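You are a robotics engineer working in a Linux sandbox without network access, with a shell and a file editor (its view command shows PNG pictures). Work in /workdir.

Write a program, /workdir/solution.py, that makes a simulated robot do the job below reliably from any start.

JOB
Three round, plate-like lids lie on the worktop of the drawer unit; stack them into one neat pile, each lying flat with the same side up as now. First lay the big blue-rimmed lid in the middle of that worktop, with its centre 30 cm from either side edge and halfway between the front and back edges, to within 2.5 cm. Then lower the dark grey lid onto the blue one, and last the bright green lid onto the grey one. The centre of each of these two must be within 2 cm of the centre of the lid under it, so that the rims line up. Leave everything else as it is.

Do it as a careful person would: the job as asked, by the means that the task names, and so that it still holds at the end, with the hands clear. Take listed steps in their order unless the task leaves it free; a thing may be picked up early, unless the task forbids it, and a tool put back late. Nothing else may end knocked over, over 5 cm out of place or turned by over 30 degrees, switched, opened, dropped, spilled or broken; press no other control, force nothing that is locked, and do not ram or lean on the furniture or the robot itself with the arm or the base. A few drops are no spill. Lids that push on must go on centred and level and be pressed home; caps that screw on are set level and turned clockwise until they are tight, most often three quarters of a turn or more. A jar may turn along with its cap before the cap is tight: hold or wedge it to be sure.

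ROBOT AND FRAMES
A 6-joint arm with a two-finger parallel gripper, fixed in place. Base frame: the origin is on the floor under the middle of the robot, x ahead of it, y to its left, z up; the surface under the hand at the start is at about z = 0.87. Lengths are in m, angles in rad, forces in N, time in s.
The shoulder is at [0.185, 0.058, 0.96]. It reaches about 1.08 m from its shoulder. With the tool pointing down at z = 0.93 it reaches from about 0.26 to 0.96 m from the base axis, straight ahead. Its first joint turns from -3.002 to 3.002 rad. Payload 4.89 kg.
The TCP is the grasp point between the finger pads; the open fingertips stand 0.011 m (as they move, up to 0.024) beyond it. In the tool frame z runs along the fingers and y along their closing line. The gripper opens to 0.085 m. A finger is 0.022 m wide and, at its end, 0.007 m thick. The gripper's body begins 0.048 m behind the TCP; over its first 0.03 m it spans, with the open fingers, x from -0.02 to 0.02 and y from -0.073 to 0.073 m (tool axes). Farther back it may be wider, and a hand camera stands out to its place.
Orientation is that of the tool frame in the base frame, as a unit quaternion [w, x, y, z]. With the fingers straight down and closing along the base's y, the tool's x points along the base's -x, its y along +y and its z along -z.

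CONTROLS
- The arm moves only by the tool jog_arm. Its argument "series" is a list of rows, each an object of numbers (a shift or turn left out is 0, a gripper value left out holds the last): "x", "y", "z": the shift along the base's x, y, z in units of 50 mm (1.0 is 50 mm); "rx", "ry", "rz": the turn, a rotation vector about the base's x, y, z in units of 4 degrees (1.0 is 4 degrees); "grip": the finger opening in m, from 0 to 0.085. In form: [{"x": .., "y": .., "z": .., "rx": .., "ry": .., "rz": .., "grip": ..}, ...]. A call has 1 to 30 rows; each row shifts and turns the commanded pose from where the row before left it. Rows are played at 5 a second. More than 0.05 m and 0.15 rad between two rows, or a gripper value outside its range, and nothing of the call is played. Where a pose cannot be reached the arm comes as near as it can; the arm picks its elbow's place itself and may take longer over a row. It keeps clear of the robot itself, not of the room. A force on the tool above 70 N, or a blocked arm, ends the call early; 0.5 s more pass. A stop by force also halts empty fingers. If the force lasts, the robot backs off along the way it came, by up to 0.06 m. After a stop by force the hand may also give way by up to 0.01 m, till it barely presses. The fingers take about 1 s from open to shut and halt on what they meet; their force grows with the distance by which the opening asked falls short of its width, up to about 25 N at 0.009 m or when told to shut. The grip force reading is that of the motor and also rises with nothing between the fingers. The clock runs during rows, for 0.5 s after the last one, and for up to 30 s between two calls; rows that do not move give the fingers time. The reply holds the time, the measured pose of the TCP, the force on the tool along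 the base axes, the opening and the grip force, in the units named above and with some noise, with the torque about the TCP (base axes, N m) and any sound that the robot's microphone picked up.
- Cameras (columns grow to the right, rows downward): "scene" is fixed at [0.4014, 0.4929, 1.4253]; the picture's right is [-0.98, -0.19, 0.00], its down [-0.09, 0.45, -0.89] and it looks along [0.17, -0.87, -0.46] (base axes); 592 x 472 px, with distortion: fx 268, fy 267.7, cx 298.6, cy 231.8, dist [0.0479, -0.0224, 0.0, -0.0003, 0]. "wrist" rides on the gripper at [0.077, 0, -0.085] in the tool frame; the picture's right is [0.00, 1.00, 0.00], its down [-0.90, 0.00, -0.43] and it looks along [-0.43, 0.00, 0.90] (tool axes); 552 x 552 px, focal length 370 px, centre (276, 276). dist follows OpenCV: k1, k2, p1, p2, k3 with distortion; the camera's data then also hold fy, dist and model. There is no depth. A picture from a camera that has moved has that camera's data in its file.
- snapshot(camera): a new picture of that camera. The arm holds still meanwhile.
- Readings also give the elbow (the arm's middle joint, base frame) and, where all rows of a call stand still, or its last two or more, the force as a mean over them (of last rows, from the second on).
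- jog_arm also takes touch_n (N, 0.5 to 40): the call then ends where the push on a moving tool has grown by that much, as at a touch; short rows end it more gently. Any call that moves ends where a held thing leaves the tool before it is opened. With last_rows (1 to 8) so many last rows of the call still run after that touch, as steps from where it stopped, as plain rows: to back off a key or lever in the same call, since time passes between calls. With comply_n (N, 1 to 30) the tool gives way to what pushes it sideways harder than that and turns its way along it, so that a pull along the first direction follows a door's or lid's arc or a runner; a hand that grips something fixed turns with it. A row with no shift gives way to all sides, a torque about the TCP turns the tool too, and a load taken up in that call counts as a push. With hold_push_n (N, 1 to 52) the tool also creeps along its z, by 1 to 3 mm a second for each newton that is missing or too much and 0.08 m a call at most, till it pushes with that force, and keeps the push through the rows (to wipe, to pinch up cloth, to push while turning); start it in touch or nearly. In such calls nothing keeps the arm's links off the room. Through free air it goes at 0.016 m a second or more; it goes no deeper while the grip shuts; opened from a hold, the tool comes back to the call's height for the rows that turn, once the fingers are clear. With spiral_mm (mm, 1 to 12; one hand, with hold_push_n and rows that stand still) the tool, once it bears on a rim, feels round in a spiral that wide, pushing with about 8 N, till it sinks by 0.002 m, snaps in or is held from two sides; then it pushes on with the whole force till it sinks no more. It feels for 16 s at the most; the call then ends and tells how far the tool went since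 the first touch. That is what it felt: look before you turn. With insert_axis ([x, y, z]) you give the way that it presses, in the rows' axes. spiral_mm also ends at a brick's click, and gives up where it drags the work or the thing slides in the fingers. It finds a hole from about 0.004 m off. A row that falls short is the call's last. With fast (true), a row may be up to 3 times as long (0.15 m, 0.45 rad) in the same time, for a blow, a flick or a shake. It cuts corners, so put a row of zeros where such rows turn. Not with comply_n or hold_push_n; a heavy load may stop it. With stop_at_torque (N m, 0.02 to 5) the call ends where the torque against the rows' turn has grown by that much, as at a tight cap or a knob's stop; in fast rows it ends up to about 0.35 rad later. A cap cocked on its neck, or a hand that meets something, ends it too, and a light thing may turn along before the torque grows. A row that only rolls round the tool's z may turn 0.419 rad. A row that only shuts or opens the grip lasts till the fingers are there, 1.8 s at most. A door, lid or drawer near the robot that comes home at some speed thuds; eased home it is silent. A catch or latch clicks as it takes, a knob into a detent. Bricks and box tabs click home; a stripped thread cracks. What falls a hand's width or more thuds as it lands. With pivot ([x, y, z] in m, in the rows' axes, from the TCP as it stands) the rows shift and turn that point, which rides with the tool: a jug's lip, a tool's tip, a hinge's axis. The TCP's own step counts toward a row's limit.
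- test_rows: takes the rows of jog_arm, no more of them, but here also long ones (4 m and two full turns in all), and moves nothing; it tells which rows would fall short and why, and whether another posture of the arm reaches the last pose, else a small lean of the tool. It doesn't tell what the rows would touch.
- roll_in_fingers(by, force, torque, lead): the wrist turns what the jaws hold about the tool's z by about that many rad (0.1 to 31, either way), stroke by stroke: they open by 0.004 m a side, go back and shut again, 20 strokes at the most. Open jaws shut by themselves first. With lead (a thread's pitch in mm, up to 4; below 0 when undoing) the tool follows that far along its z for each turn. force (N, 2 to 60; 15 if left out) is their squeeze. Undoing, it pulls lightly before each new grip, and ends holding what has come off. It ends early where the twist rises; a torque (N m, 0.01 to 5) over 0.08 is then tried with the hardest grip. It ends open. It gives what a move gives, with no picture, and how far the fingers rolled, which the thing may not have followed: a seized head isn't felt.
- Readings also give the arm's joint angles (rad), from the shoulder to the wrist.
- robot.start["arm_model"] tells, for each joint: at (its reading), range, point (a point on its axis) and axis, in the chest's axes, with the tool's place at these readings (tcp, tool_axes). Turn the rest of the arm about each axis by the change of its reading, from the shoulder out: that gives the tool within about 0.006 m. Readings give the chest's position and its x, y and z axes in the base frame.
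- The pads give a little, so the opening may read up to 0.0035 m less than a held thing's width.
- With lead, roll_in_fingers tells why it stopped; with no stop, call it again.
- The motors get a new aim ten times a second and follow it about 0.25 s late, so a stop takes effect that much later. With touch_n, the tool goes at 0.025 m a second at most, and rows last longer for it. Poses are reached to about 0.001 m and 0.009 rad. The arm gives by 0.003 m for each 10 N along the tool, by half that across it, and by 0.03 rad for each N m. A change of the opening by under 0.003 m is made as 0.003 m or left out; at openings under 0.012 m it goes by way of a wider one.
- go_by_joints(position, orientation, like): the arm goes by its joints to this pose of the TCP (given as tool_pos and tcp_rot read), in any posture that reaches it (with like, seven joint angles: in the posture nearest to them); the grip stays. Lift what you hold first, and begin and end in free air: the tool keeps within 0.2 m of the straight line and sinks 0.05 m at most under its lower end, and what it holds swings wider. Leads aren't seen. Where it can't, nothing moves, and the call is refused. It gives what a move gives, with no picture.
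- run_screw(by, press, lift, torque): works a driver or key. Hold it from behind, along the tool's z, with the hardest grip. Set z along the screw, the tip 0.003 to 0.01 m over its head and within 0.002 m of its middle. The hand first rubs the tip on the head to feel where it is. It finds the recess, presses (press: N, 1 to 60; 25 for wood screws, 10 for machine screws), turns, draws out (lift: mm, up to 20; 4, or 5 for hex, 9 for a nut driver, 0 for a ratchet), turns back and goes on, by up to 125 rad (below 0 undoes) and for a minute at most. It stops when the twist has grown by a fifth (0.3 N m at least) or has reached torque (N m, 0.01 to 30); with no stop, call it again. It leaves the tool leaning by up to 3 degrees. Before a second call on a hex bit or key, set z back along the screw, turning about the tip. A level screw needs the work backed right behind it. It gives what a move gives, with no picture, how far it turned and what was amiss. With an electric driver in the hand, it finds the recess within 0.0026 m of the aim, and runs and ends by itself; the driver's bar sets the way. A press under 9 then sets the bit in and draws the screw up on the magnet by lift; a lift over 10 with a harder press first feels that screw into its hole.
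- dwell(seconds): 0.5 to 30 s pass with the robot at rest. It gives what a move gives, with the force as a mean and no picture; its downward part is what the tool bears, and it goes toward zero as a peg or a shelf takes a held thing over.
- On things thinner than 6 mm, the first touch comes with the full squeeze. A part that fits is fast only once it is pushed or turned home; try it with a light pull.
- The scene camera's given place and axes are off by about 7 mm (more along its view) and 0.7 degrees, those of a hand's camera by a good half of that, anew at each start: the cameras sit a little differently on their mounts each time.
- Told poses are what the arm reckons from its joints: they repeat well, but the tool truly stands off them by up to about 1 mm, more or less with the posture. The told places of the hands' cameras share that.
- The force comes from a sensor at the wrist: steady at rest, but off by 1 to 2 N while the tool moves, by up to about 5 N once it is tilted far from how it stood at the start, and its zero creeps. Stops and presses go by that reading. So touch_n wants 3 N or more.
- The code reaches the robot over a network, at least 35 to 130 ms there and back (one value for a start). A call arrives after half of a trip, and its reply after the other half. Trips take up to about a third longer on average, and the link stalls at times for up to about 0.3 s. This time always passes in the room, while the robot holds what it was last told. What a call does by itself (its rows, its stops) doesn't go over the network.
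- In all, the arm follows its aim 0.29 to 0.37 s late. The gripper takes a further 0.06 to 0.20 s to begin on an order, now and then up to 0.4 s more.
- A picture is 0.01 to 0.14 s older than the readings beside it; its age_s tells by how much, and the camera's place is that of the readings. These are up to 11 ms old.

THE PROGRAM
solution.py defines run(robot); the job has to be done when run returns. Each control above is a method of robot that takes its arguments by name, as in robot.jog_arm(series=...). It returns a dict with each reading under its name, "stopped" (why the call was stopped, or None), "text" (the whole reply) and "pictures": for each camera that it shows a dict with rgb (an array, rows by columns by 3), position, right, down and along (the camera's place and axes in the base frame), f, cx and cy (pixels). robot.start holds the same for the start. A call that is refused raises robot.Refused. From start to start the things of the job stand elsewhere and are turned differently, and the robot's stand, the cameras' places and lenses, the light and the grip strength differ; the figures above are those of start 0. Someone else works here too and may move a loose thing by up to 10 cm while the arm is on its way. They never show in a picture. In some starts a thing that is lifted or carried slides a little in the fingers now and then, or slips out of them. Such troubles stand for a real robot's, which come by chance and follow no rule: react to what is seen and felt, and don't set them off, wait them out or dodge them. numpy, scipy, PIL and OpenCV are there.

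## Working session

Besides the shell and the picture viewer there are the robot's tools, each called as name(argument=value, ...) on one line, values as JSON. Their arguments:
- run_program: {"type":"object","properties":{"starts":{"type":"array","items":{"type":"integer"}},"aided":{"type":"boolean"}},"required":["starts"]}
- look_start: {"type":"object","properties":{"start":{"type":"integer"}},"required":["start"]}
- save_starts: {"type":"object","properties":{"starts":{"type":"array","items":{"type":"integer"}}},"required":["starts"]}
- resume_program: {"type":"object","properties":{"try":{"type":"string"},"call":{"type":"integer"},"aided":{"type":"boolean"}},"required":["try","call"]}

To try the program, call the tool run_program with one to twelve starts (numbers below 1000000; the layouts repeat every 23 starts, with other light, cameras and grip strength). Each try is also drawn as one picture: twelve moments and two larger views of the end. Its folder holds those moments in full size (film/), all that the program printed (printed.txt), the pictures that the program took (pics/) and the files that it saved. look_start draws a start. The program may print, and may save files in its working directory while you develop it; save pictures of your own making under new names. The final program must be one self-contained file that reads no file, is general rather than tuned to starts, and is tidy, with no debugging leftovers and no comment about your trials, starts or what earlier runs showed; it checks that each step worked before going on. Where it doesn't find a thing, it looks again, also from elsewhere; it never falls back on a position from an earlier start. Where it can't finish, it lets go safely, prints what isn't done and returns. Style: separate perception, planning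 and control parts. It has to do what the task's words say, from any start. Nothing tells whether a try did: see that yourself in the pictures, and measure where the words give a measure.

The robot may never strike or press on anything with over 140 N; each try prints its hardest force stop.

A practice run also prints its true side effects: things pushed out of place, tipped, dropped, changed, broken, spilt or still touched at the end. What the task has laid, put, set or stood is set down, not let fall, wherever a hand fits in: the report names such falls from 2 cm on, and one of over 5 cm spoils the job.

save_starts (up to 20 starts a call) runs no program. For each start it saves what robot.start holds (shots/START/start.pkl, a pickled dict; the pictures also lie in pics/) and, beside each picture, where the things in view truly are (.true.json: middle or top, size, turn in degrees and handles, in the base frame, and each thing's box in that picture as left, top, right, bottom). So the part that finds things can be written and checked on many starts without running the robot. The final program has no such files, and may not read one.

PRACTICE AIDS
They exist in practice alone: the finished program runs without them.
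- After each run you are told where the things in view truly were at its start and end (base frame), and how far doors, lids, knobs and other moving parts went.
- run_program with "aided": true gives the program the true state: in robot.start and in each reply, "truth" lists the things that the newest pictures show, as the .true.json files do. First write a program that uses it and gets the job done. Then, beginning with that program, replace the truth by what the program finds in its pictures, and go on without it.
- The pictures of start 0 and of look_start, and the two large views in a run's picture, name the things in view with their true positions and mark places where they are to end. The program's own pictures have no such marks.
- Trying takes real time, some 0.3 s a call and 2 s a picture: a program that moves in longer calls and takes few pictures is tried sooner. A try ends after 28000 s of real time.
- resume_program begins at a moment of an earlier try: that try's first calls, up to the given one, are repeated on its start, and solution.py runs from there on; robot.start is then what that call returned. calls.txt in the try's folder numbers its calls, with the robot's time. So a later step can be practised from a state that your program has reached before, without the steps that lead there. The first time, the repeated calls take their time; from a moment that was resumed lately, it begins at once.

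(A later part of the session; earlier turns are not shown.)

```bash
mkdir -p /workdir/dev; cd /workdir; cat > dev/base.py <<'E'
import numpy as np, cv2, time
from scipy.spatial.transform import Rotation as Rot
np.set_printoptions(precision=4, suppress=True, linewidth=160)
def quatR(q): return Rot.from_quat([q[1],q[2],q[3],q[0]]).as_matrix()
def Rquat(R):
    x,y,z,w=Rot.from_matrix(R).as_quat(); return [w,x,y,z]
def Rz(a): return Rot.from_rotvec([0,0,a]).as_matrix()
def Ry(a): return Rot.from_rotvec([0,a,0]).as_matrix()
def Rx(a): return Rot.from_rotvec([a,0,0]).as_matrix()
DOWN=np.diag([-1.,1,-1])
def side(az,pitch,cam=1):
    z=np.array([np.cos(az)*np.cos(pitch),np.sin(az)*np.cos(pitch),-np.sin(pitch)])
    x=cam*np.array([-np.sin(az),np.cos(az),0]); return np.column_stack([x,np.cross(z,x),z])
class Arm:
    def __init__(s,robot):
        s.r=robot; s.last=robot.start
    @property
    def p(s): return np.array(s.last['tool_pos'],float)
    @property
    def R(s): return quatR(s.last['tcp_rot'])
    def rows(s,p,R=None,step=0.04,ang=0.12,grip=None,p0=None,R0=None):
        p0=s.p if p0 is None else p0; R0=s.R if R0 is None else R0
        d=np.asarray(p,float)-p0
        w=np.zeros(3) if R is None else Rot.from_matrix(R@R0.T).as_rotvec()
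        n=int(max(1,np.ceil(np.linalg.norm(d)/step),np.ceil(np.linalg.norm(w)/ang)))
        d=d/n/0.05; w=np.degrees(w/n)/4
        row=dict(x=d[0],y=d[1],z=d[2],rx=w[0],ry=w[1],rz=w[2])
        row={k:float(v) for k,v in row.items()}
        if grip is not None: row['grip']=float(grip)
        return [dict(row) for _ in range(n)]
    def play(s,rows,**kw):
        for i in range(0,len(rows),30):
            s.last=s.r.jog_arm(series=rows[i:i+30],**kw)
            if s.last['stopped']: break
        return s.last
    def move(s,p,R=None,step=0.04,ang=0.12,grip=None,**kw):
        return s.play(s.rows(p,R,step,ang,grip),**kw)
    def grip(s,g): return s.play([{'grip':g}])
    def show(s,tag=''):
        l=s.last; print(tag,'t',l['t'],'p',s.p,'F',l['ft_force'],'M',l['moment'],'gap',l['finger_gap'],l['grasp_force'],'q',l['joint angles'],'stop',l['stopped'])
    def snap(s,c='wrist'):
        r=s.r.snapshot(camera=c); return r
def lids(truth):
    L=sorted([t for t in truth if t['name']=='container lid'],key=lambda t:-max(t['size'][:2]))
    return L
E
cat > dev/e1.py <<'E'
def run(robot):
    a=Arm(robot)
    L=lids(robot.start['truth']); print(L)
    c=np.array(L[1]['centre'])
    a.move([c[0],c[1],1.0],DOWN,grip=0.0); a.show('above'); print(a.last['text']); print(a.last.keys(), a.last['pictures'].keys())
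    a.move([c[0]-0.05,c[1],0.93],DOWN); a.snap()
    for off in [0.0,0.04,0.07,0.088,0.115]:
        a.move([c[0]+off,c[1],0.915],DOWN); a.show('pre')
        a.move([c[0]+off,c[1],0.88],DOWN,step=0.002,touch_n=3); a.show('touch %.3f'%off)
        if off==0: print(a.last['text'])
        a.last=robot.dwell(seconds=0.5); a.show('dwell')
        a.move([c[0]+off,c[1],0.915],DOWN)
    a.move([c[0],c[1],0.915],DOWN,grip=0.05)
    a.play([{}]*3)
    a.move([c[0],c[1],0.88],DOWN,step=0.002,touch_n=5); a.show('touch')
    a.last=robot.dwell(seconds=0.5); a.show('dwell')
    for i in range(3):
        a.move(a.p+[-0.025,0,0],step=0.005); a.show('drag'); print(lids(a.snap('scene')['truth'])[1])
    a.move(a.p+[0,0,0.08],grip=0.085)
    a.move([0.2,-0.6,0.98],DOWN)
    R=side(np.radians(25),np.radians(10),-1)
    print(robot.test_rows(series=a.rows([0.2,-0.65,0.95],R))['text'])
    a.move([0.2,-0.65,0.95],R); a.show('side'); a.snap(); a.snap('scene')
    a.move([0.24,-0.65,0.885],R); a.show('side'); a.snap(); a.snap('scene')
    a.move([0.24,-0.65,0.85],R); a.show('side'); a.snap(); a.snap('scene')
E
cat dev/base.py dev/e1.py > solution.py
```

```text
(no output)
```

run_program(starts=[5], aided=true)

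```text
start 5: the program ran to its end; ended at 50 s after 45 calls; force stops 0; side effects: none; picture: runs/004_start5/film.png
truly, at the start (base frame, m): container lid middle [0.491, -0.27, 0.876], turned 90.0 degrees; supply unit worktop top [0.598, -0.43, 0.87], turned -90.0 degrees; container lid middle [0.461, -0.61, 0.876], turned 90.0 degrees; container lid middle [0.781, -0.22, 0.876], turned 90.0 degrees; top supply unit drawer middle [0.532, -0.43, 0.744], slid to 0.0 (shut 0.0, open 0.445)
truly, at the end (base frame, m): container lid middle [0.491, -0.27, 0.876], turned 90.0 degrees; supply unit worktop top [0.598, -0.43, 0.87], turned -90.0 degrees; container lid middle [0.448, -0.612, 0.876], turned 89.0 degrees; container lid middle [0.781, -0.22, 0.876], turned 90.0 degrees; top supply unit drawer middle [0.532, -0.43, 0.744], slid to 0.0 (shut 0.0, open 0.445)
truly, parts that move: top supply unit drawer slides from 0 (shut) to 445 (open) mm: 0 at the start, 0 to 0 on the way, 0 at the end; second supply unit drawer slides from 0 (shut) to 445 (open) mm: 0 at the start, 0 to 0 on the way, 0 at the end
1.038] stop None
touch 0.115 t 27.8 p [ 0.5762 -0.6101  0.8931] F [0.2, 0.2, 1.6] M [-0.05, 0.01, 0.0] gap 0.0 25.8 q [-1.038, 0.826, 0.0, 1.038, 1.864, 1.567, -1.038] stop stopped in row 14: the force on the tool changed by as much as was asked; the commanded pose now lies on the row's line, as far along as the tool got
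dwell t 28.9 p [ 0.5762 -0.61    0.8931] F [-0.1, 0.2, 1.0] M [-0.04, -0.02, 0.01] gap 0.0 25.5 q [-1.038, 0.826, 0.0, 1.038, 1.864, 1.567, -1.038] stop None
touch t 34.8 p [ 0.4613 -0.6105  0.9032] F [0.5, 0.3, 1.2] M [-0.06, 0.02, 0.01] gap 0.0497 0.4 q [-1.173, 0.653, 0.0, 1.316, 1.963, 1.574, -1.166] stop stopped in row 9: the force on the tool changed by as much as was asked; the commanded pose now lies on the row's line, as far along as the tool got
dwell t 35.8 p [ 0.4613 -0.6105  0.9033] F [0.3, 0.2, 1.0] M [-0.07, -0.01, 0.01] gap 0.0497 0.3 q [-1.173, 0.653, 0.0, 1.316, 1.963, 1.574, -1.166] stop None
drag t 37.7 p [ 0.4359 -0.6103  0.9035] F [0.1, 0.1, 0.1] M [0.0, -0.01, 0.0] gap 0.0497 0.1 q [-1.206, 0.621, 0.0, 1.368, 1.984, 1.574, -1.199] stop None
{'name': 'container lid', 'centre': [0.458, -0.61, 0.876], 'size': [0.19, 0.189, 0.013], 'yaw': 90.0, 'tilt': 0, 'foot_top_z': [0.87, 0.883]}
drag t 39.7 p [ 0.4111 -0.6103  0.9033] F [0.3, 0.4, 0.3] M [-0.05, 0.03, 0.0] gap 0.0497 0.1 q [-1.239, 0.593, 0.0, 1.417, 2.004, 1.574, -1.234] stop None
{'name': 'container lid', 'centre': [0.453, -0.611, 0.876], 'size': [0.19, 0.189, 0.013], 'yaw': 90.0, 'tilt': 0, 'foot_top_z': [0.87, 0.883]}
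drag t 41.6 p [ 0.3852 -0.61    0.9035] F [0.4, 0.4, 0.5] M [-0.07, 0.02, -0.01] gap 0.0497 0.7 q [-1.274, 0.565, 0.0, 1.461, 2.023, 1.574, -1.269] stop None
{'name': 'container lid', 'centre': [0.448, -0.612, 0.876], 'size': [0.19, 0.189, 0.013], 'yaw': 89.0, 'tilt': 0, 'foot_top_z': [0.87, 0.883]}
would fall short: row 13, 14, 15, 16, 17, 18, 19, 20 (row 13: joint 6 at its end (1 is at the shoulder); short by 0.003 m and 0.122 rad; another posture of the arm reaches the last pose)
side t 48.1 p [ 0.2014 -0.6304  0.9616] F [4.1, 2.6, -0.5] M [-0.19, 0.3, -0.27] gap 0.0852 0.0 q [-1.871, 0.438, 0.0, 1.684, 1.803, 0.686, -3.067] stop None
side t 49.1 p [ 0.2041 -0.631   0.9605] F [3.8, 2.0, -1.0] M [-0.17, 0.2, -0.22] gap 0.0852 0.0 q [-1.868, 0.44, 0.0, 1.689, 1.817, 0.681, -3.063] stop None
side t 50.1 p [ 0.2063 -0.6319  0.9587] F [3.5, 2.1, -0.7] M [-0.15, 0.19, -0.24] gap 0.0852 0.0 q [-1.864, 0.443, 0.0, 1.691, 1.826, 0.679, -3.058] stop None
```

```bash
cd /workdir/runs/004_start5; ls . pics film; head -c 7000 printed.txt
```

```text
.:
calls.txt
film
film.png
pics
printed.txt
solution.py

film:
00_0s.png
01_7s.png
02_19s.png
03_24s.png
04_30s.png
05_35s.png
06_40s.png
07_42s.png
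08_48s.png
09_48s.png
10_50s.png
11_50s.png

pics:
000_scene.json
000_scene.png
000_wrist.json
000_wrist.png
003_wrist.json
003_wrist.png
035_scene.json
035_scene.png
037_scene.json
037_scene.png
039_scene.json
039_scene.png
045_wrist.json
045_wrist.png
046_scene.json
046_scene.png
048_wrist.json
048_wrist.png
049_scene.json
049_scene.png
051_wrist.json
051_wrist.png
052_scene.json
052_scene.png
[{'name': 'container lid', 'centre': [0.491, -0.27, 0.876], 'size': [0.241, 0.239, 0.013], 'yaw': 90.0, 'tilt': 0, 'foot_top_z': [0.87, 0.883]}, {'name': 'container lid', 'centre': [0.461, -0.61, 0.876], 'size': [0.19, 0.189, 0.013], 'yaw': 90.0, 'tilt': 0, 'foot_top_z': [0.87, 0.883]}, {'name': 'container lid', 'centre': [0.781, -0.22, 0.876], 'size': [0.186, 0.185, 0.013], 'yaw': 90.0, 'tilt': 0, 'foot_top_z': [0.87, 0.883]}]
above t 2.5 p [ 0.4599 -0.6109  1.0003] F [-0.1, 0.3, 0.1] M [-0.05, -0.01, 0.01] gap 0.0 26.5 q [-1.176, 0.579, 0.0, 1.178, 1.756, 1.567, -1.178] stop None
t: 2.5
tool_pos: [0.4599, -0.6109, 1.0003]
tcp_rot: [0.002, -0.001, 1.0, 0.002]
ft_force: [-0.1, 0.3, 0.1]
moment: [-0.05, -0.01, 0.01]
finger_gap: 0.0
grasp_force: 26.5
joint angles: [-1.176, 0.579, 0.0, 1.178, 1.756, 1.567, -1.178]
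elbow: [0.1559, -0.212, 1.316]
joints allow a turn about the tool's z of: [4.189, -1.745]
chest position: [-0.0, 0.0, 0.9601]
chest axes: [[1.0, -0.0001, 0.0], [0.0001, 1.0, 0.0001], [0.0, -0.0001, 1.0]]
dict_keys(['stopped', 'text', 't', 'tool_pos', 'tcp_rot', 'ft_force', 'moment', 'finger_gap', 'grasp_force', 'joint angles', 'elbow', "joints allow a turn about the tool's z of", 'chest position', 'chest axes', 'truth', 'pictures']) dict_keys([])
pre t 5.0 p [ 0.4612 -0.6099  0.9149] F [-0.3, -0.2, -0.1] M [0.03, -0.06, 0.0] gap 0.0 26.1 q [-1.175, 0.639, 0.0, 1.309, 1.946, 1.569, -1.175] stop None
touch 0.000 t 7.0 p [ 0.4612 -0.6101  0.9061] F [0.3, 0.3, 1.2] M [-0.04, 0.02, 0.03] gap 0.0 26.1 q [-1.175, 0.646, 0.0, 1.319, 1.967, 1.567, -1.175] stop stopped in row 7: the force on the tool changed by as much as was asked; the commanded pose now lies on the row's line, as far along as the tool got
t: 7.0
tool_pos: [0.4612, -0.6101, 0.9061]
tcp_rot: [0.002, 0.0, 1.0, 0.001]
ft_force: [0.3, 0.3, 1.2]
moment: [-0.04, 0.02, 0.03]
finger_gap: 0.0
grasp_force: 26.1
joint angles: [-1.175, 0.646, 0.0, 1.319, 1.967, 1.567, -1.175]
elbow: [0.1649, -0.233, 1.2991]
joints allow a turn about the tool's z of: [4.189, -1.745]
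chest position: [-0.0, 0.0001, 0.9601]
chest axes: [[1.0, 0.0, 0.0], [0.0, 1.0, 0.0], [0.0, 0.0, 1.0]]
stopped in row 7: the force on the tool changed by as much as was asked; the commanded pose now lies on the row's line, as far along as the tool got
dwell t 8.0 p [ 0.4612 -0.61    0.9061] F [0.2, 0.3, 0.8] M [-0.05, 0.02, 0.03] gap 0.0 26.0 q [-1.175, 0.646, 0.0, 1.321, 1.967, 1.567, -1.175] stop None
pre t 10.0 p [ 0.5012 -0.6105  0.9142] F [0.3, 0.3, 0.0] M [-0.05, 0.0, -0.01] gap 0.0 26.4 q [-1.124, 0.693, 0.0, 1.216, 1.909, 1.573, -1.126] stop None
touch 0.040 t 12.0 p [ 0.5012 -0.6109  0.9062] F [0.1, 0.2, 1.1] M [-0.04, 0.02, 0.02] gap 0.0 26.2 q [-1.126, 0.702, 0.0, 1.225, 1.925, 1.567, -1.127] stop stopped in row 7: the force on the tool changed by as much as was asked; the commanded pose now lies on the row's line, as far along as the tool got
dwell t 13.0 p [ 0.5012 -0.6109  0.9062] F [0.0, 0.1, 0.9] M [-0.02, 0.01, 0.01] gap 0.0 26.3 q [-1.126, 0.7, 0.0, 1.227, 1.927, 1.567, -1.127] stop None
pre t 14.8 p [ 0.531  -0.6102  0.9156] F [0.0, 0.4, 0.0] M [-0.06, -0.03, 0.01] gap 0.0 26.2 q [-1.086, 0.737, 0.0, 1.138, 1.874, 1.578, -1.087] stop None
touch 0.070 t 16.8 p [ 0.5309 -0.6099  0.9062] F [0.2, -0.1, 1.0] M [0.0, -0.01, 0.0] gap 0.0 25.4 q [-1.086, 0.744, 0.0, 1.152, 1.895, 1.576, -1.087] stop stopped in row 7: the force on the tool changed by as much as was asked; the commanded pose now lies on the row's line, as far along as the tool got
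dwell t 17.8 p [ 0.5309 -0.6099  0.9062] F [0.3, 0.3, 0.8] M [-0.07, 0.0, 0.01] gap 0.0 25.8 q [-1.086, 0.744, 0.0, 1.152, 1.895, 1.576, -1.087] stop None
pre t 19.6 p [ 0.5488 -0.6099  0.9149] F [-0.5, 0.1, -0.4] M [-0.02, -0.08, -0.01] gap 0.0 26.3 q [-1.068, 0.763, 0.0, 1.093, 1.855, 1.569, -1.061] stop None
touch 0.088 t 21.6 p [ 0.5491 -0.6106  0.906 ] F [-0.1, 0.1, 1.0] M [-0.01, -0.02, 0.0] gap 0.0 25.4 q [-1.068, 0.771, 0.0, 1.101, 1.873, 1.567, -1.061] stop stopped in row 7: the force on the tool changed by as much as was asked; the commanded pose now lies on the row's line, as far along as the tool got
dwell t 22.7 p [ 0.5491 -0.6106  0.9061] F [0.0, 0.2, 0.7] M [-0.04, 0.0, 0.0] gap 0.0 25.7 q [-1.068, 0.771, 0.0, 1.101, 1.873, 1.567, -1.061] stop None
pre t 24.5 p [ 0.5762 -0.6097  0.915 ] F [-0.4, 0.4, 0.2] M [-0.06, -0.07, 0.0] gap 0.0 25.6 q [-1.037, 0.81, 0.0, 1.011, 1.819, 1.569, -1.038] stop None
touch 0.115 t 27.8 p [ 0.5762 -0.6101  0.8931] F [0.2, 0.2, 1.6] M [-0.05, 0.01, 0.0] gap 0.0 25.8 q [-1.038, 0.826, 0.0, 1.038, 1.864, 1.567, -1.038] stop stopped in row 14: the force on the tool changed by as much as was asked; the commanded pose now lies on the row's line, as far along as the tool got
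dwell t 28.9 p [ 0.5762 -0.61    0.8931] F [-0.1, 0.2, 1.0] M [-0.04, -0.02, 0.01] gap 0.0 25.5 q [-1.038, 0.826, 0.0, 1.038, 1.864, 1.567, -1.038] stop None
touch t 34.8 p [ 0.4613 -0.6105  0.9032] F [0.5, 0.3, 1.2] M [-0.06, 0.02, 0.01] gap 0.0497 0.4 q [-1.173, 0.653, 0.0, 1.316, 1.963, 1.574, -1.166] stop stopped in row 9: the force on the tool changed by as much as was asked; the commanded pose now lies on the row's line, as far along as the tool got
dwell t 35.8 p [ 0.4613 -0.6105  0.9033] F [0.3, 0.2, 1.0] M [-0.07, -0.01, 0.01] gap 0.0497 0.3 q [-1.173, 0.653, 0.0, 1.316, 1.963, 1.574, -1.166] stop None
drag t 37.7 p [ 0.4359 -0.6103  0.9035] F [0.1, 0.1, 0.1] M [0.0, -0.01, 0.0] gap 0.0497 0.1 q [-1.206, 0.621, 0.0, 1.368, 1.984, 1.574, -1.199] stop None
{'name': 'container lid', 'centre': [0.458, -0.61, 0.876], 'size': [0.19, 0.189, 0.013], 'yaw': 90.0, 'tilt': 0, 'foot_top_z': [0.87, 0.883]}
drag t 39.7 p [ 0.4111 -0.6103  0.9033] F [0.3, 0.4, 0.3] M [-0.05, 0.03, 0.0] gap 0.0497 0.1 q [-1.239, 0.593, 0.0, 1.417, 2.004, 1.574, -1.234] stop None
{'name': 'container lid', 'centre': [0.453, -0.611, 0.876], 'size': [0.19, 0.189, 0.013], 'yaw': 90.0, 'tilt': 0, 'foot_top_z': [0.87, 0.883]}
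drag t 41.6 p [ 0.3852 -0.61    0.9035] F [0.4, 0.4, 0.5] M [-0.07, 0.02, -0.01] gap 0.0497 0.7 q [-1.274, 0.565, 0.0, 1.461, 2.023, 1.574, -1.269] stop None
{'name': 'container lid', 'centre': [0.448, -0.612, 0.876], 'size': [0.19, 0.189, 0.013], 'yaw': 89.0, 'tilt': 0, 'foot_top_z': [0.87, 0.883]}
would fall short: row 13, 14, 15, 16, 17, 18, 19, 20 (row 13: joint 6 at its end (1 is at the shoulder); short by 0.003 m and 0.122 rad; another posture of the arm reaches the last pose)
side t 48.1 p [ 0.2014 -0.6304  0.9616] F [4.1, 2.6, -0.5] M [-0.19, 0.3, -0.27] gap 0.0852 0.0 q [-1.871, 0.438, 0.0, 1.684, 1.803, 0.686, -3.067] stop None
side t 49.1 p [ 0.2041 -0.631   0.9605] F [3.8, 2.0, -1.0] M [-0.17, 0.2, -0.22] gap 0.0852 0.0 q [-1.868, 0.44, 0.0, 1.689, 1.817, 0.681, -3.063] stop None
side t 50.1 p [ 0.2063 -0.6319  0.9587] F [3.5, 2.1, -0.7] M [-0.15, 0.19, -0.24] gap 0.0852 0.0 q [-1.864, 0.443, 0.0, 1.691, 1.826, 0.679, -3.058] stop None
```

View /workdir/runs/004_start5/film.png

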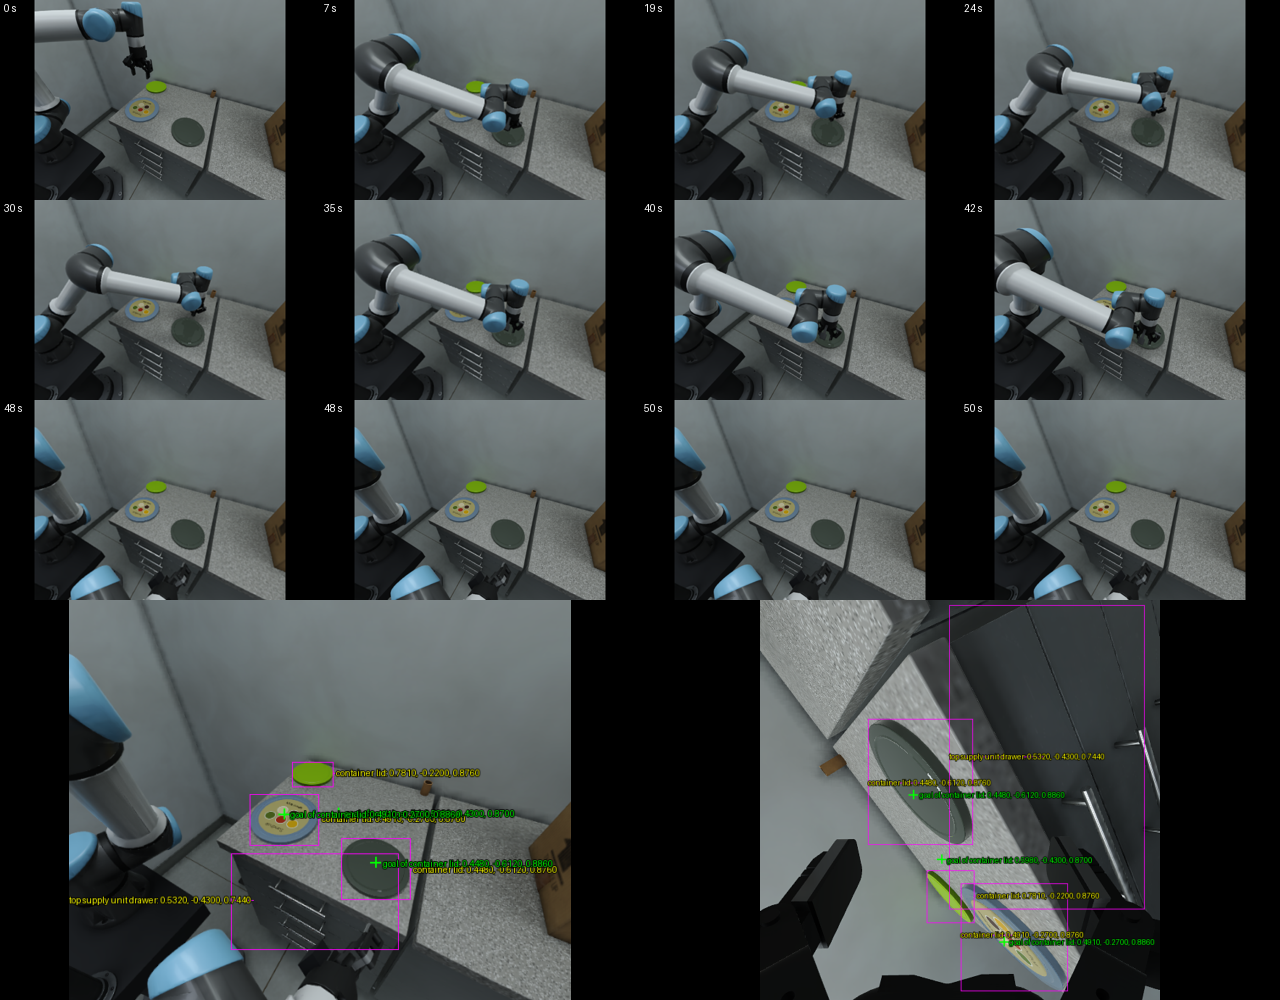

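```bash
cd /workdir; cat > dev/kin.py <<'E'
import pickle,sys
sys.path.insert(0,'/workdir/dev')
from base import *
s=pickle.load(open('/workdir/shots/0/start.pkl','rb')); m=s['arm_model']
idx=[0,1,3,4,5,6]
at=np.array(m['at'])[idx]; P=np.array(m['point'])[idx]+[0,0,0.96]; A=np.array(m['axis'])[idx]; rng=np.array(m['range'])[idx]
A/=np.linalg.norm(A,axis=1)[:,None]
tcp=np.array(m['tcp'])+[0,0,0.96]; TR=np.array(m['tool_axes']).T
def fk(q):
    R=np.eye(3); t=np.zeros(3); pts=[];ax=[]
    for i in range(6):
        pts.append(R@P[i]+t); ax.append(R@A[i])
        Q=Rot.from_rotvec(A[i]*(q[i]-at[i])).as_matrix()
        t=R@(P[i]-Q@P[i])+t; R=R@Q
    return R@tcp+t,R@TR,np.array(pts),np.array(ax)
def ik(p,R,q):
    q=q.copy()
    for _ in range(50):
        p0,R0,pts,ax=fk(q)
        e=np.r_[p-p0,Rot.from_matrix(R@R0.T).as_rotvec()]
        if np.abs(e).max()<1e-5: break
        J=np.vstack([np.cross(ax,p0-pts).T,ax.T])
        q+=np.linalg.solve(J.T@J+1e-5*np.eye(6),J.T@e)
    return q
def track(q,p,R,n=30):
    p0,R0,_,_=fk(q); w=Rot.from_matrix(R@R0.T).as_rotvec(); qs=[]
    for k in range(1,n+1):
        q=ik(p0+(np.array(p)-p0)*k/n,Rot.from_rotvec(w*k/n).as_matrix()@R0,q); qs.append(q)
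    return q,np.array(qs)
if __name__=='__main__':
  D=np.radians
  for cam in (1,-1):
   for az in (-30,0,20,40):
    for y in (-0.3,-0.45,-0.6):
      q=track(at,[0.3,y,1.0],side(D(az),D(90),cam))[0]
      q,qs=track(q,[0.3,y,0.88],side(D(az),D(10),cam))
      pts=fk(q)[2]
      q2,qs2=track(q,np.array([0.598,-0.43,0.9])-0.085*np.array([np.cos(D(az)),np.sin(D(az)),0]),side(D(az),D(35),cam))
      print(cam,az,y,np.round(q,2),'J4',np.round(pts[3],2),'| place',np.round(q2,2),np.round(fk(q2)[2][3],2))
E
python3 dev/kin.py
```

```text
1 -30 -0.3 [-2.2   0.56  3.07  3.08  0.21 -0.56] J4 [ 0.04 -0.04  0.97] | place [-1.11  0.49  2.33  3.69  1.1   1.21] [ 0.21 -0.29  0.96]
1 -30 -0.45 [-1.88  0.89  2.48  4.24  0.27  0.89] J4 [-0.01 -0.23  0.85] | place [-1.11  0.49  2.33  3.69  1.1   1.21] [ 0.21 -0.29  0.96]
1 -30 -0.6 [-1.78  0.91  2.03  3.99  0.36  1.08] J4 [-0.02 -0.41  0.84] | place [-1.11  0.49  2.33  3.69  1.1   1.21] [ 0.21 -0.29  0.96]
1 0 -0.3 [-2.03  0.19  2.56  1.56  0.49 -1.23] J4 [-0.04 -0.21  1.01] | place [-1.31  0.46  2.15  2.96  0.66  0.44] [ 0.17 -0.37  1.  ]
1 0 -0.45 [-1.87  0.43  2.17  1.58  0.34 -1.06] J4 [-0.04 -0.36  1.01] | place [-1.31  0.46  2.15  2.96  0.66  0.44] [ 0.17 -0.37  1.  ]
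1 0 -0.6 [-1.79  0.67  1.75  1.52  0.28 -0.92] J4 [-0.05 -0.51  1.  ] | place [-1.31  0.46  2.15  2.96  0.66  0.44] [ 0.17 -0.37  1.  ]
1 20 -0.3 [-1.89  0.34  2.3   1.34  0.68 -1.35] J4 [-0.04 -0.32  1.02] | place [-1.32  0.5   1.87  2.22  0.62 -0.17] [ 0.18 -0.46  1.05]
1 20 -0.45 [-1.8   0.57  1.87  1.18  0.6  -1.31] J4 [-0.04 -0.47  1.02] | place [-1.32  0.5   1.87  2.22  0.62 -0.17] [ 0.18 -0.46  1.05]
1 20 -0.6 [-1.75  0.84  1.35  0.96  0.55 -1.28] J4 [-0.04 -0.63  1.02] | place [-1.32  0.5   1.87  2.22  0.62 -0.17] [ 0.18 -0.46  1.05]
1 40 -0.3 [-1.74  0.46  2.07  1.19  0.88 -1.43] J4 [-0.   -0.41  1.02] | place [-1.28  0.66  1.48  1.61  0.72 -0.65] [ 0.23 -0.56  1.09]
1 40 -0.45 [-1.7   0.71  1.6   0.97  0.84 -1.41] J4 [-0.01 -0.56  1.02] | place [-1.28  0.66  1.48  1.61  0.72 -0.65] [ 0.23 -0.56  1.09]
1 40 -0.6 [-1.67  1.02  0.98  0.67  0.82 -1.4 ] J4 [-0.01 -0.72  1.02] | place [-1.28  0.66  1.48  1.61  0.72 -0.65] [ 0.23 -0.56  1.09]
-1 -30 -0.3 [-2.2   0.56  3.07  3.08  0.21 -3.7 ] J4 [ 0.04 -0.04  0.97] | place [-1.11  0.49  2.33  3.69  1.1  -1.94] [ 0.21 -0.29  0.96]
-1 -30 -0.45 [-1.88  0.89  2.48  4.24  0.27 -2.25] J4 [-0.01 -0.23  0.85] | place [-1.11  0.49  2.33  3.69  1.1  -1.94] [ 0.21 -0.29  0.96]
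-1 -30 -0.6 [-1.78  0.91  2.03  3.99  0.36 -2.07] J4 [-0.02 -0.41  0.84] | place [-1.11  0.49  2.33  3.69  1.1  -1.94] [ 0.21 -0.29  0.96]
-1 0 -0.3 [-2.03  0.19  2.56  1.56  0.49 -4.37] J4 [-0.04 -0.21  1.01] | place [-1.31  0.46  2.15  2.96  0.66 -2.7 ] [ 0.17 -0.37  1.  ]
-1 0 -0.45 [-1.87  0.43  2.17  1.58  0.34 -4.2 ] J4 [-0.04 -0.36  1.01] | place [-1.31  0.46  2.15  2.96  0.66 -2.7 ] [ 0.17 -0.37  1.  ]
-1 0 -0.6 [-1.79  0.67  1.75  1.52  0.28 -4.06] J4 [-0.05 -0.51  1.  ] | place [-1.31  0.46  2.15  2.96  0.66 -2.7 ] [ 0.17 -0.37  1.  ]
-1 20 -0.3 [-1.89  0.34  2.3   1.34  0.68 -4.49] J4 [-0.04 -0.32  1.02] | place [-1.32  0.5   1.87  2.22  0.62 -3.32] [ 0.18 -0.46  1.05]
-1 20 -0.45 [-1.8   0.57  1.87  1.18  0.6  -4.45] J4 [-0.04 -0.47  1.02] | place [-1.32  0.5   1.87  2.22  0.62 -3.32] [ 0.18 -0.46  1.05]
-1 20 -0.6 [-1.75  0.84  1.35  0.96  0.55 -4.42] J4 [-0.04 -0.63  1.02] | place [-1.32  0.5   1.87  2.22  0.62 -3.32] [ 0.18 -0.46  1.05]
-1 40 -0.3 [-1.74  0.46  2.07  1.19  0.88 -4.57] J4 [-0.   -0.41  1.02] | place [-1.28  0.66  1.48  1.61  0.72 -3.79] [ 0.23 -0.56  1.09]
-1 40 -0.45 [-1.7   0.71  1.6   0.97  0.84 -4.55] J4 [-0.01 -0.56  1.02] | place [-1.28  0.66  1.48  1.61  0.72 -3.79] [ 0.23 -0.56  1.09]
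-1 40 -0.6 [-1.67  1.02  0.98  0.67  0.81 -4.55] J4 [-0.01 -0.72  1.02] | place [-1.28  0.66  1.48  1.61  0.72 -3.79] [ 0.23 -0.56  1.09]
```

```bash
cd /workdir; cat > dev/e2.py <<'E'
D=np.radians
def run(robot):
    a=Arm(robot)
    def lid(i):
        L=lids(a.last['truth']); return L
    def tr(tag):
        a.show(tag); print('      ',[(l['centre'],l.get('tilt'),l.get('foot_top_z'),l.get('yaw')) for l in lids(a.last['truth'])])
    L=lids(robot.start['truth'])
    top=[t for t in robot.start['truth'] if 'worktop' in t['name']][0]['top']; edge=top[0]-0.28
    def drag(c,goal):
        a.move([a.p[0],a.p[1],max(a.p[2],0.96)],DOWN,grip=0.05)
        a.move([c[0],c[1],0.96],DOWN)
        a.move([c[0],c[1],0.912],DOWN)
        a.move([c[0],c[1],0.88],DOWN,step=0.002,touch_n=4); tr('touch')
        a.play([{}]*3,hold_push_n=6); tr('press')
        z=a.p[2]
        a.move([goal[0],goal[1],z],step=0.01,hold_push_n=6); tr('dragged')
        a.move(a.p+[0,0,0.06]); tr('up')
    drag(L[0]['centre'],top[:2])
    c=L[1]['centre']; g=np.array([edge+0.05,-0.6])
    drag(c,g)
    a.snap('scene')
    a.last=robot.dwell(seconds=0.5)
    c=np.array(lids(a.last['truth'])[1]['centre'])
    az=D(15); u=np.array([np.cos(az),np.sin(az),0])
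    tcp=c-u*(0.095-0.005); tcp[2]=0.8765
    a.move(tcp-u*0.06+[0,0,0.12],side(az,D(90)),grip=0.05)
    a.move(tcp-u*0.06+[0,0,0.08],side(az,D(0))); tr('rot')
    a.move(tcp-u*0.06,side(az,D(0))); tr('low'); a.snap(); a.snap('scene')
    a.move(tcp,side(az,0),step=0.005,touch_n=5); tr('in'); a.snap(); a.snap('scene')
    a.grip(0.0); tr('shut'); a.snap()
    a.move(tcp+[0,0,0.02],side(az,0),step=0.005); tr('lift'); a.snap(); a.snap('scene')
    a.move(tcp+[0,0,0.07],side(az,0),step=0.01); tr('lift'); 
    a.last=robot.dwell(seconds=3); tr('dwell'); a.snap(); a.snap('scene')
E
cat dev/base.py dev/e2.py > solution.py
```

```text
(no output)
```

run_program(starts=[5], aided=true)

```text
start 5: the program ran to its end; ended at 46 s after 33 calls; force stops 0; side effects: food tub/cap is still touched; picture: runs/005_start5/film.png
truly, at the start (base frame, m): container lid middle [0.491, -0.27, 0.876], turned 90.0 degrees; supply unit worktop top [0.598, -0.43, 0.87], turned -90.0 degrees; container lid middle [0.461, -0.61, 0.876], turned 90.0 degrees; container lid middle [0.781, -0.22, 0.876], turned 90.0 degrees; top supply unit drawer middle [0.532, -0.43, 0.744], slid to 0.0 (shut 0.0, open 0.445)
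truly, at the end (base frame, m): container lid middle [0.599, -0.428, 0.876], turned 90.0 degrees; supply unit worktop top [0.598, -0.43, 0.87], turned -90.0 degrees; container lid middle [0.371, -0.599, 0.943], turned 90.0 degrees; container lid middle [0.781, -0.22, 0.876], turned 90.0 degrees; top supply unit drawer middle [0.532, -0.43, 0.744], slid to 0.0 (shut 0.0, open 0.445)
truly, parts that move: top supply unit drawer slides from 0 (shut) to 445 (open) mm: 0 at the start, 0 to 0 on the way, 0 at the end; second supply unit drawer slides from 0 (shut) to 445 (open) mm: 0 at the start, 0 to 0 on the way, 0 at the end; third supply unit drawer slides from 0 (shut) to 445 (open) mm: 0 at the start, 0 to 0 on the way, 0 at the end
4 p [ 0.3682 -0.5997  0.9604] F [0.0, 0.4, 0.0] M [-0.06, -0.01, -0.01] gap 0.0504 0.1 q [-1.293, 0.471, 0.0, 1.456, 1.93, 1.578, -1.295] stop None
       [([0.599, -0.428, 0.876], 0, [0.87, 0.883], 90.0), ([0.37, -0.6, 0.876], 0, [0.87, 0.883], 90.0), ([0.781, -0.22, 0.876], 0, [0.87, 0.883], 90.0)]
rot t 31.9 p [ 0.2256 -0.6393  0.9558] F [7.2, 3.4, -0.9] M [0.08, -0.17, -0.15] gap 0.0504 0.1 q [-1.859, 0.909, 0.0, 1.094, 0.442, 0.548, -1.566] stop None
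       [([0.599, -0.428, 0.876], 0, [0.87, 0.883], 90.0), ([0.37, -0.6, 0.876], 0, [0.87, 0.883], 90.0), ([0.781, -0.22, 0.876], 0, [0.87, 0.883], 90.0)]
low t 33.0 p [ 0.2252 -0.6392  0.8763] F [7.2, 3.2, -1.0] M [0.08, -0.17, -0.14] gap 0.0504 0.1 q [-1.859, 1.016, 0.0, 1.115, 0.553, 0.552, -1.581] stop None
       [([0.599, -0.428, 0.876], 0, [0.87, 0.883], 90.0), ([0.37, -0.6, 0.876], 0, [0.87, 0.883], 90.0), ([0.781, -0.22, 0.876], 0, [0.87, 0.883], 90.0)]
in t 36.5 p [ 0.283  -0.6236  0.8763] F [6.7, 3.0, -1.1] M [0.08, -0.21, -0.13] gap 0.0504 0.0 q [-1.782, 0.972, 0.0, 1.206, 0.607, 0.475, -1.566] stop None
       [([0.599, -0.428, 0.876], 0, [0.87, 0.883], 90.0), ([0.37, -0.6, 0.876], 0, [0.87, 0.883], 90.0), ([0.781, -0.22, 0.876], 0, [0.87, 0.883], 90.0)]
shut t 38.3 p [ 0.2819 -0.6235  0.8761] F [3.7, 2.8, -1.2] M [0.16, -0.49, -0.17] gap 0.0125 35.8 q [-1.785, 0.977, 0.0, 1.199, 0.59, 0.475, -1.583] stop None
       [([0.599, -0.428, 0.876], 0, [0.87, 0.883], 90.0), ([0.37, -0.6, 0.877], 0, [0.87, 0.884], 90.0), ([0.781, -0.22, 0.876], 0, [0.87, 0.883], 90.0)]
lift t 40.0 p [ 0.2845 -0.6237  0.8973] F [7.2, 2.8, -1.7] M [0.09, -0.2, -0.08] gap 0.0125 36.1 q [-1.78, 0.942, 0.0, 1.203, 0.578, 0.473, -1.562] stop None
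       [([0.599, -0.428, 0.876], 0, [0.87, 0.883], 90.0), ([0.372, -0.6, 0.895], 2, [0.885, 0.905], 90.0), ([0.781, -0.22, 0.876], 0, [0.87, 0.883], 90.0)]
lift t 41.9 p [ 0.2828 -0.6226  0.9459] F [7.2, 3.5, -1.8] M [0.11, -0.19, -0.21] gap 0.0125 35.6 q [-1.784, 0.874, 0.0, 1.19, 0.501, 0.475, -1.567] stop None
       [([0.599, -0.428, 0.876], 0, [0.87, 0.883], 90.0), ([0.371, -0.599, 0.944], 2, [0.933, 0.954], 90.0), ([0.781, -0.22, 0.876], 0, [0.87, 0.883], 90.0)]
dwell t 45.4 p [ 0.283  -0.6227  0.9458] F [7.1, 3.4, -2.1] M [0.12, -0.23, -0.19] gap 0.0125 36.4 q [-1.784, 0.876, 0.0, 1.189, 0.501, 0.475, -1.569] stop None
       [([0.599, -0.428, 0.876], 0, [0.87, 0.883], 90.0), ([0.371, -0.599, 0.943], 2, [0.933, 0.954], 90.0), ([0.781, -0.22, 0.876], 0, [0.87, 0.883], 90.0)]
```

```bash
cd /workdir; cat > dev/mont.py <<'E'
import sys,cv2,numpy as np,glob
fs=sys.argv[3:]; n=int(sys.argv[1]); w=int(sys.argv[2])
ims=[]
for f in fs:
    im=cv2.imread(f); s=w/max(im.shape[:2]); im=cv2.resize(im,None,fx=s,fy=s,interpolation=cv2.INTER_AREA)
    c=np.zeros((w,w,3),np.uint8); c[:im.shape[0],:im.shape[1]]=im[:w,:w]
    p=f.split('/'); cv2.putText(c,(p[-3][-12:]+' ' if len(p)>2 else '')+p[-1][:-4],(3,15),0,0.5,(0,0,255),1); ims.append(c)
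while len(ims)%n: ims.append(ims[0]*0)
cv2.imwrite('/tmp/m.png',np.vstack([np.hstack(ims[i:i+n]) for i in range(0,len(ims),n)]))
E
cd runs/005_start5; head -16 printed.txt | cut -c1-150; python3 ../../dev/mont.py 4 450 $(ls pics/*.png | tail -n +3)
```

```text
touch t 6.2 p [ 0.4905 -0.2703  0.9033] F [0.2, 0.2, 1.3] M [-0.01, 0.0, 0.01] gap 0.0504 0.1 q [-0.827, 0.178, 0.0, 2.03, 2.208, 1.571, -0.827] stop 
       [([0.491, -0.27, 0.876], 0, [0.87, 0.883], 90.0), ([0.461, -0.61, 0.876], 0, [0.87, 0.883], 90.0), ([0.781, -0.22, 0.876], 0, [0.87, 0.883], 90
press t 7.5 p [ 0.4905 -0.2704  0.9032] F [-0.8, 0.9, 5.4] M [0.0, -0.01, 0.0] gap 0.0504 0.0 q [-0.827, 0.178, 0.0, 2.03, 2.21, 1.571, -0.827] stop N
       [([0.491, -0.27, 0.876], 0, [0.87, 0.883], 90.0), ([0.461, -0.61, 0.876], 0, [0.87, 0.883], 90.0), ([0.781, -0.22, 0.876], 0, [0.87, 0.883], 90
dragged t 12.2 p [ 0.5988 -0.4296  0.9029] F [-0.3, 2.1, 4.1] M [-0.07, 0.01, 0.0] gap 0.0509 1.5 q [-0.869, 0.56, 0.0, 1.475, 2.033, 1.571, -0.869] s
       [([0.599, -0.428, 0.876], 0, [0.87, 0.883], 90.0), ([0.461, -0.61, 0.876], 0, [0.87, 0.883], 90.0), ([0.781, -0.22, 0.876], 0, [0.87, 0.883], 9
up t 13.3 p [ 0.5984 -0.4308  0.9604] F [0.4, 0.1, -0.4] M [-0.01, 0.05, -0.02] gap 0.0504 0.1 q [-0.871, 0.506, 0.0, 1.401, 1.908, 1.571, -0.871] sto
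       [([0.599, -0.428, 0.876], 0, [0.87, 0.883], 90.0), ([0.461, -0.61, 0.876], 0, [0.87, 0.883], 90.0), ([0.781, -0.22, 0.876], 0, [0.87, 0.883], 9
touch t 19.3 p [ 0.4611 -0.6099  0.903 ] F [0.2, 0.1, 1.2] M [-0.02, -0.02, -0.01] gap 0.0504 0.0 q [-1.175, 0.649, 0.0, 1.325, 1.974, 1.571, -1.175] 
       [([0.599, -0.428, 0.876], 0, [0.87, 0.883], 90.0), ([0.461, -0.61, 0.876], 0, [0.87, 0.883], 90.0), ([0.781, -0.22, 0.876], 0, [0.87, 0.883], 9
press t 20.6 p [ 0.4611 -0.6099  0.9028] F [-0.5, 0.9, 6.6] M [0.04, -0.03, -0.01] gap 0.0504 0.6 q [-1.175, 0.649, 0.0, 1.325, 1.976, 1.571, -1.175] 
       [([0.599, -0.428, 0.876], 0, [0.87, 0.883], 90.0), ([0.461, -0.61, 0.876], 0, [0.87, 0.883], 90.0), ([0.781, -0.22, 0.876], 0, [0.87, 0.883], 9
dragged t 23.3 p [ 0.3696 -0.6005  0.9028] F [3.1, 0.0, 6.7] M [0.03, 0.01, -0.01] gap 0.0504 1.0 q [-1.295, 0.529, 0.0, 1.525, 2.058, 1.567, -1.297] 
       [([0.599, -0.428, 0.876], 0, [0.87, 0.883], 90.0), ([0.37, -0.601, 0.876], 0, [0.87, 0.883], 90.0), ([0.781, -0.22, 0.876], 0, [0.87, 0.883], 9
up t 24.4 p [ 0.3682 -0.5997  0.9604] F [0.0, 0.4, 0.0] M [-0.06, -0.01, -0.01] gap 0.0504 0.1 q [-1.293, 0.471, 0.0, 1.456, 1.93, 1.578, -1.295] stop
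       [([0.599, -0.428, 0.876], 0, [0.87, 0.883], 90.0), ([0.37, -0.6, 0.876], 0, [0.87, 0.883], 90.0), ([0.781, -0.22, 0.876], 0, [0.87, 0.883], 90.
```

View /tmp/m.png

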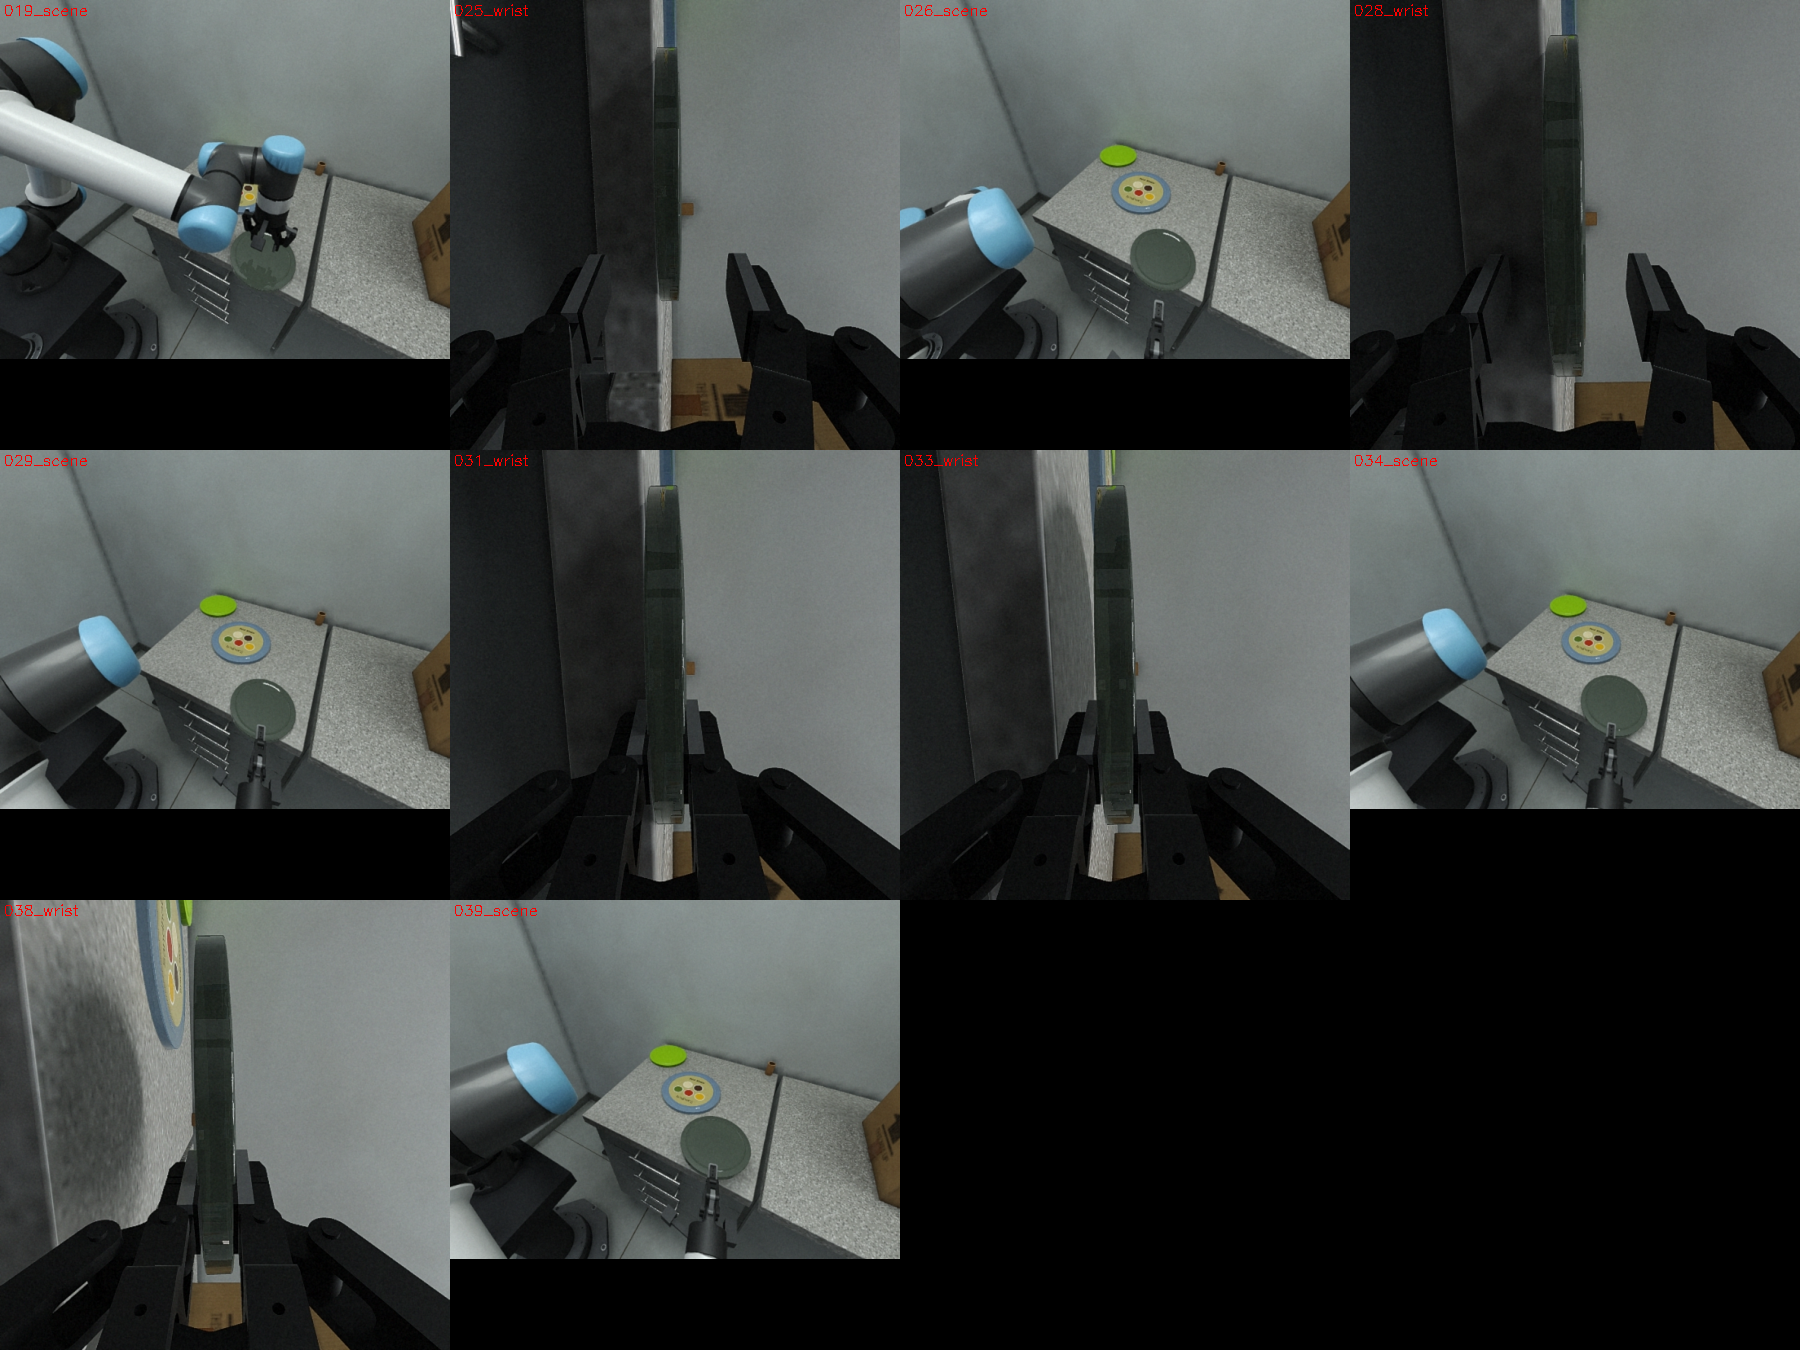

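```bash
cd /workdir; cat > dev/e3.py <<'E'
D=np.radians
def run(robot):
    a=Arm(robot)
    az=D(15)
    a.move([0.62,-0.45,1.05],side(az,D(90)),grip=0.0125)
    for g in (0.0125,0.04):
      for pitch in (45,35,28,22,16,10,5,0):
        R=side(az,D(pitch))
        a.move([0.62,-0.45,0.97],R,grip=g)
        a.move([0.62,-0.45,0.87],R,step=0.004,touch_n=3)
        print(g,pitch,'z',round(a.p[2]-0.87,4),a.last['moment'],a.last['ft_force'],a.last['finger_gap'],(a.last['stopped'] or '')[:30])
        a.move([0.62,-0.45,0.97],R)
      a.snap('scene')
E
cat dev/base.py dev/e3.py > solution.py
```

```text
(no output)
```

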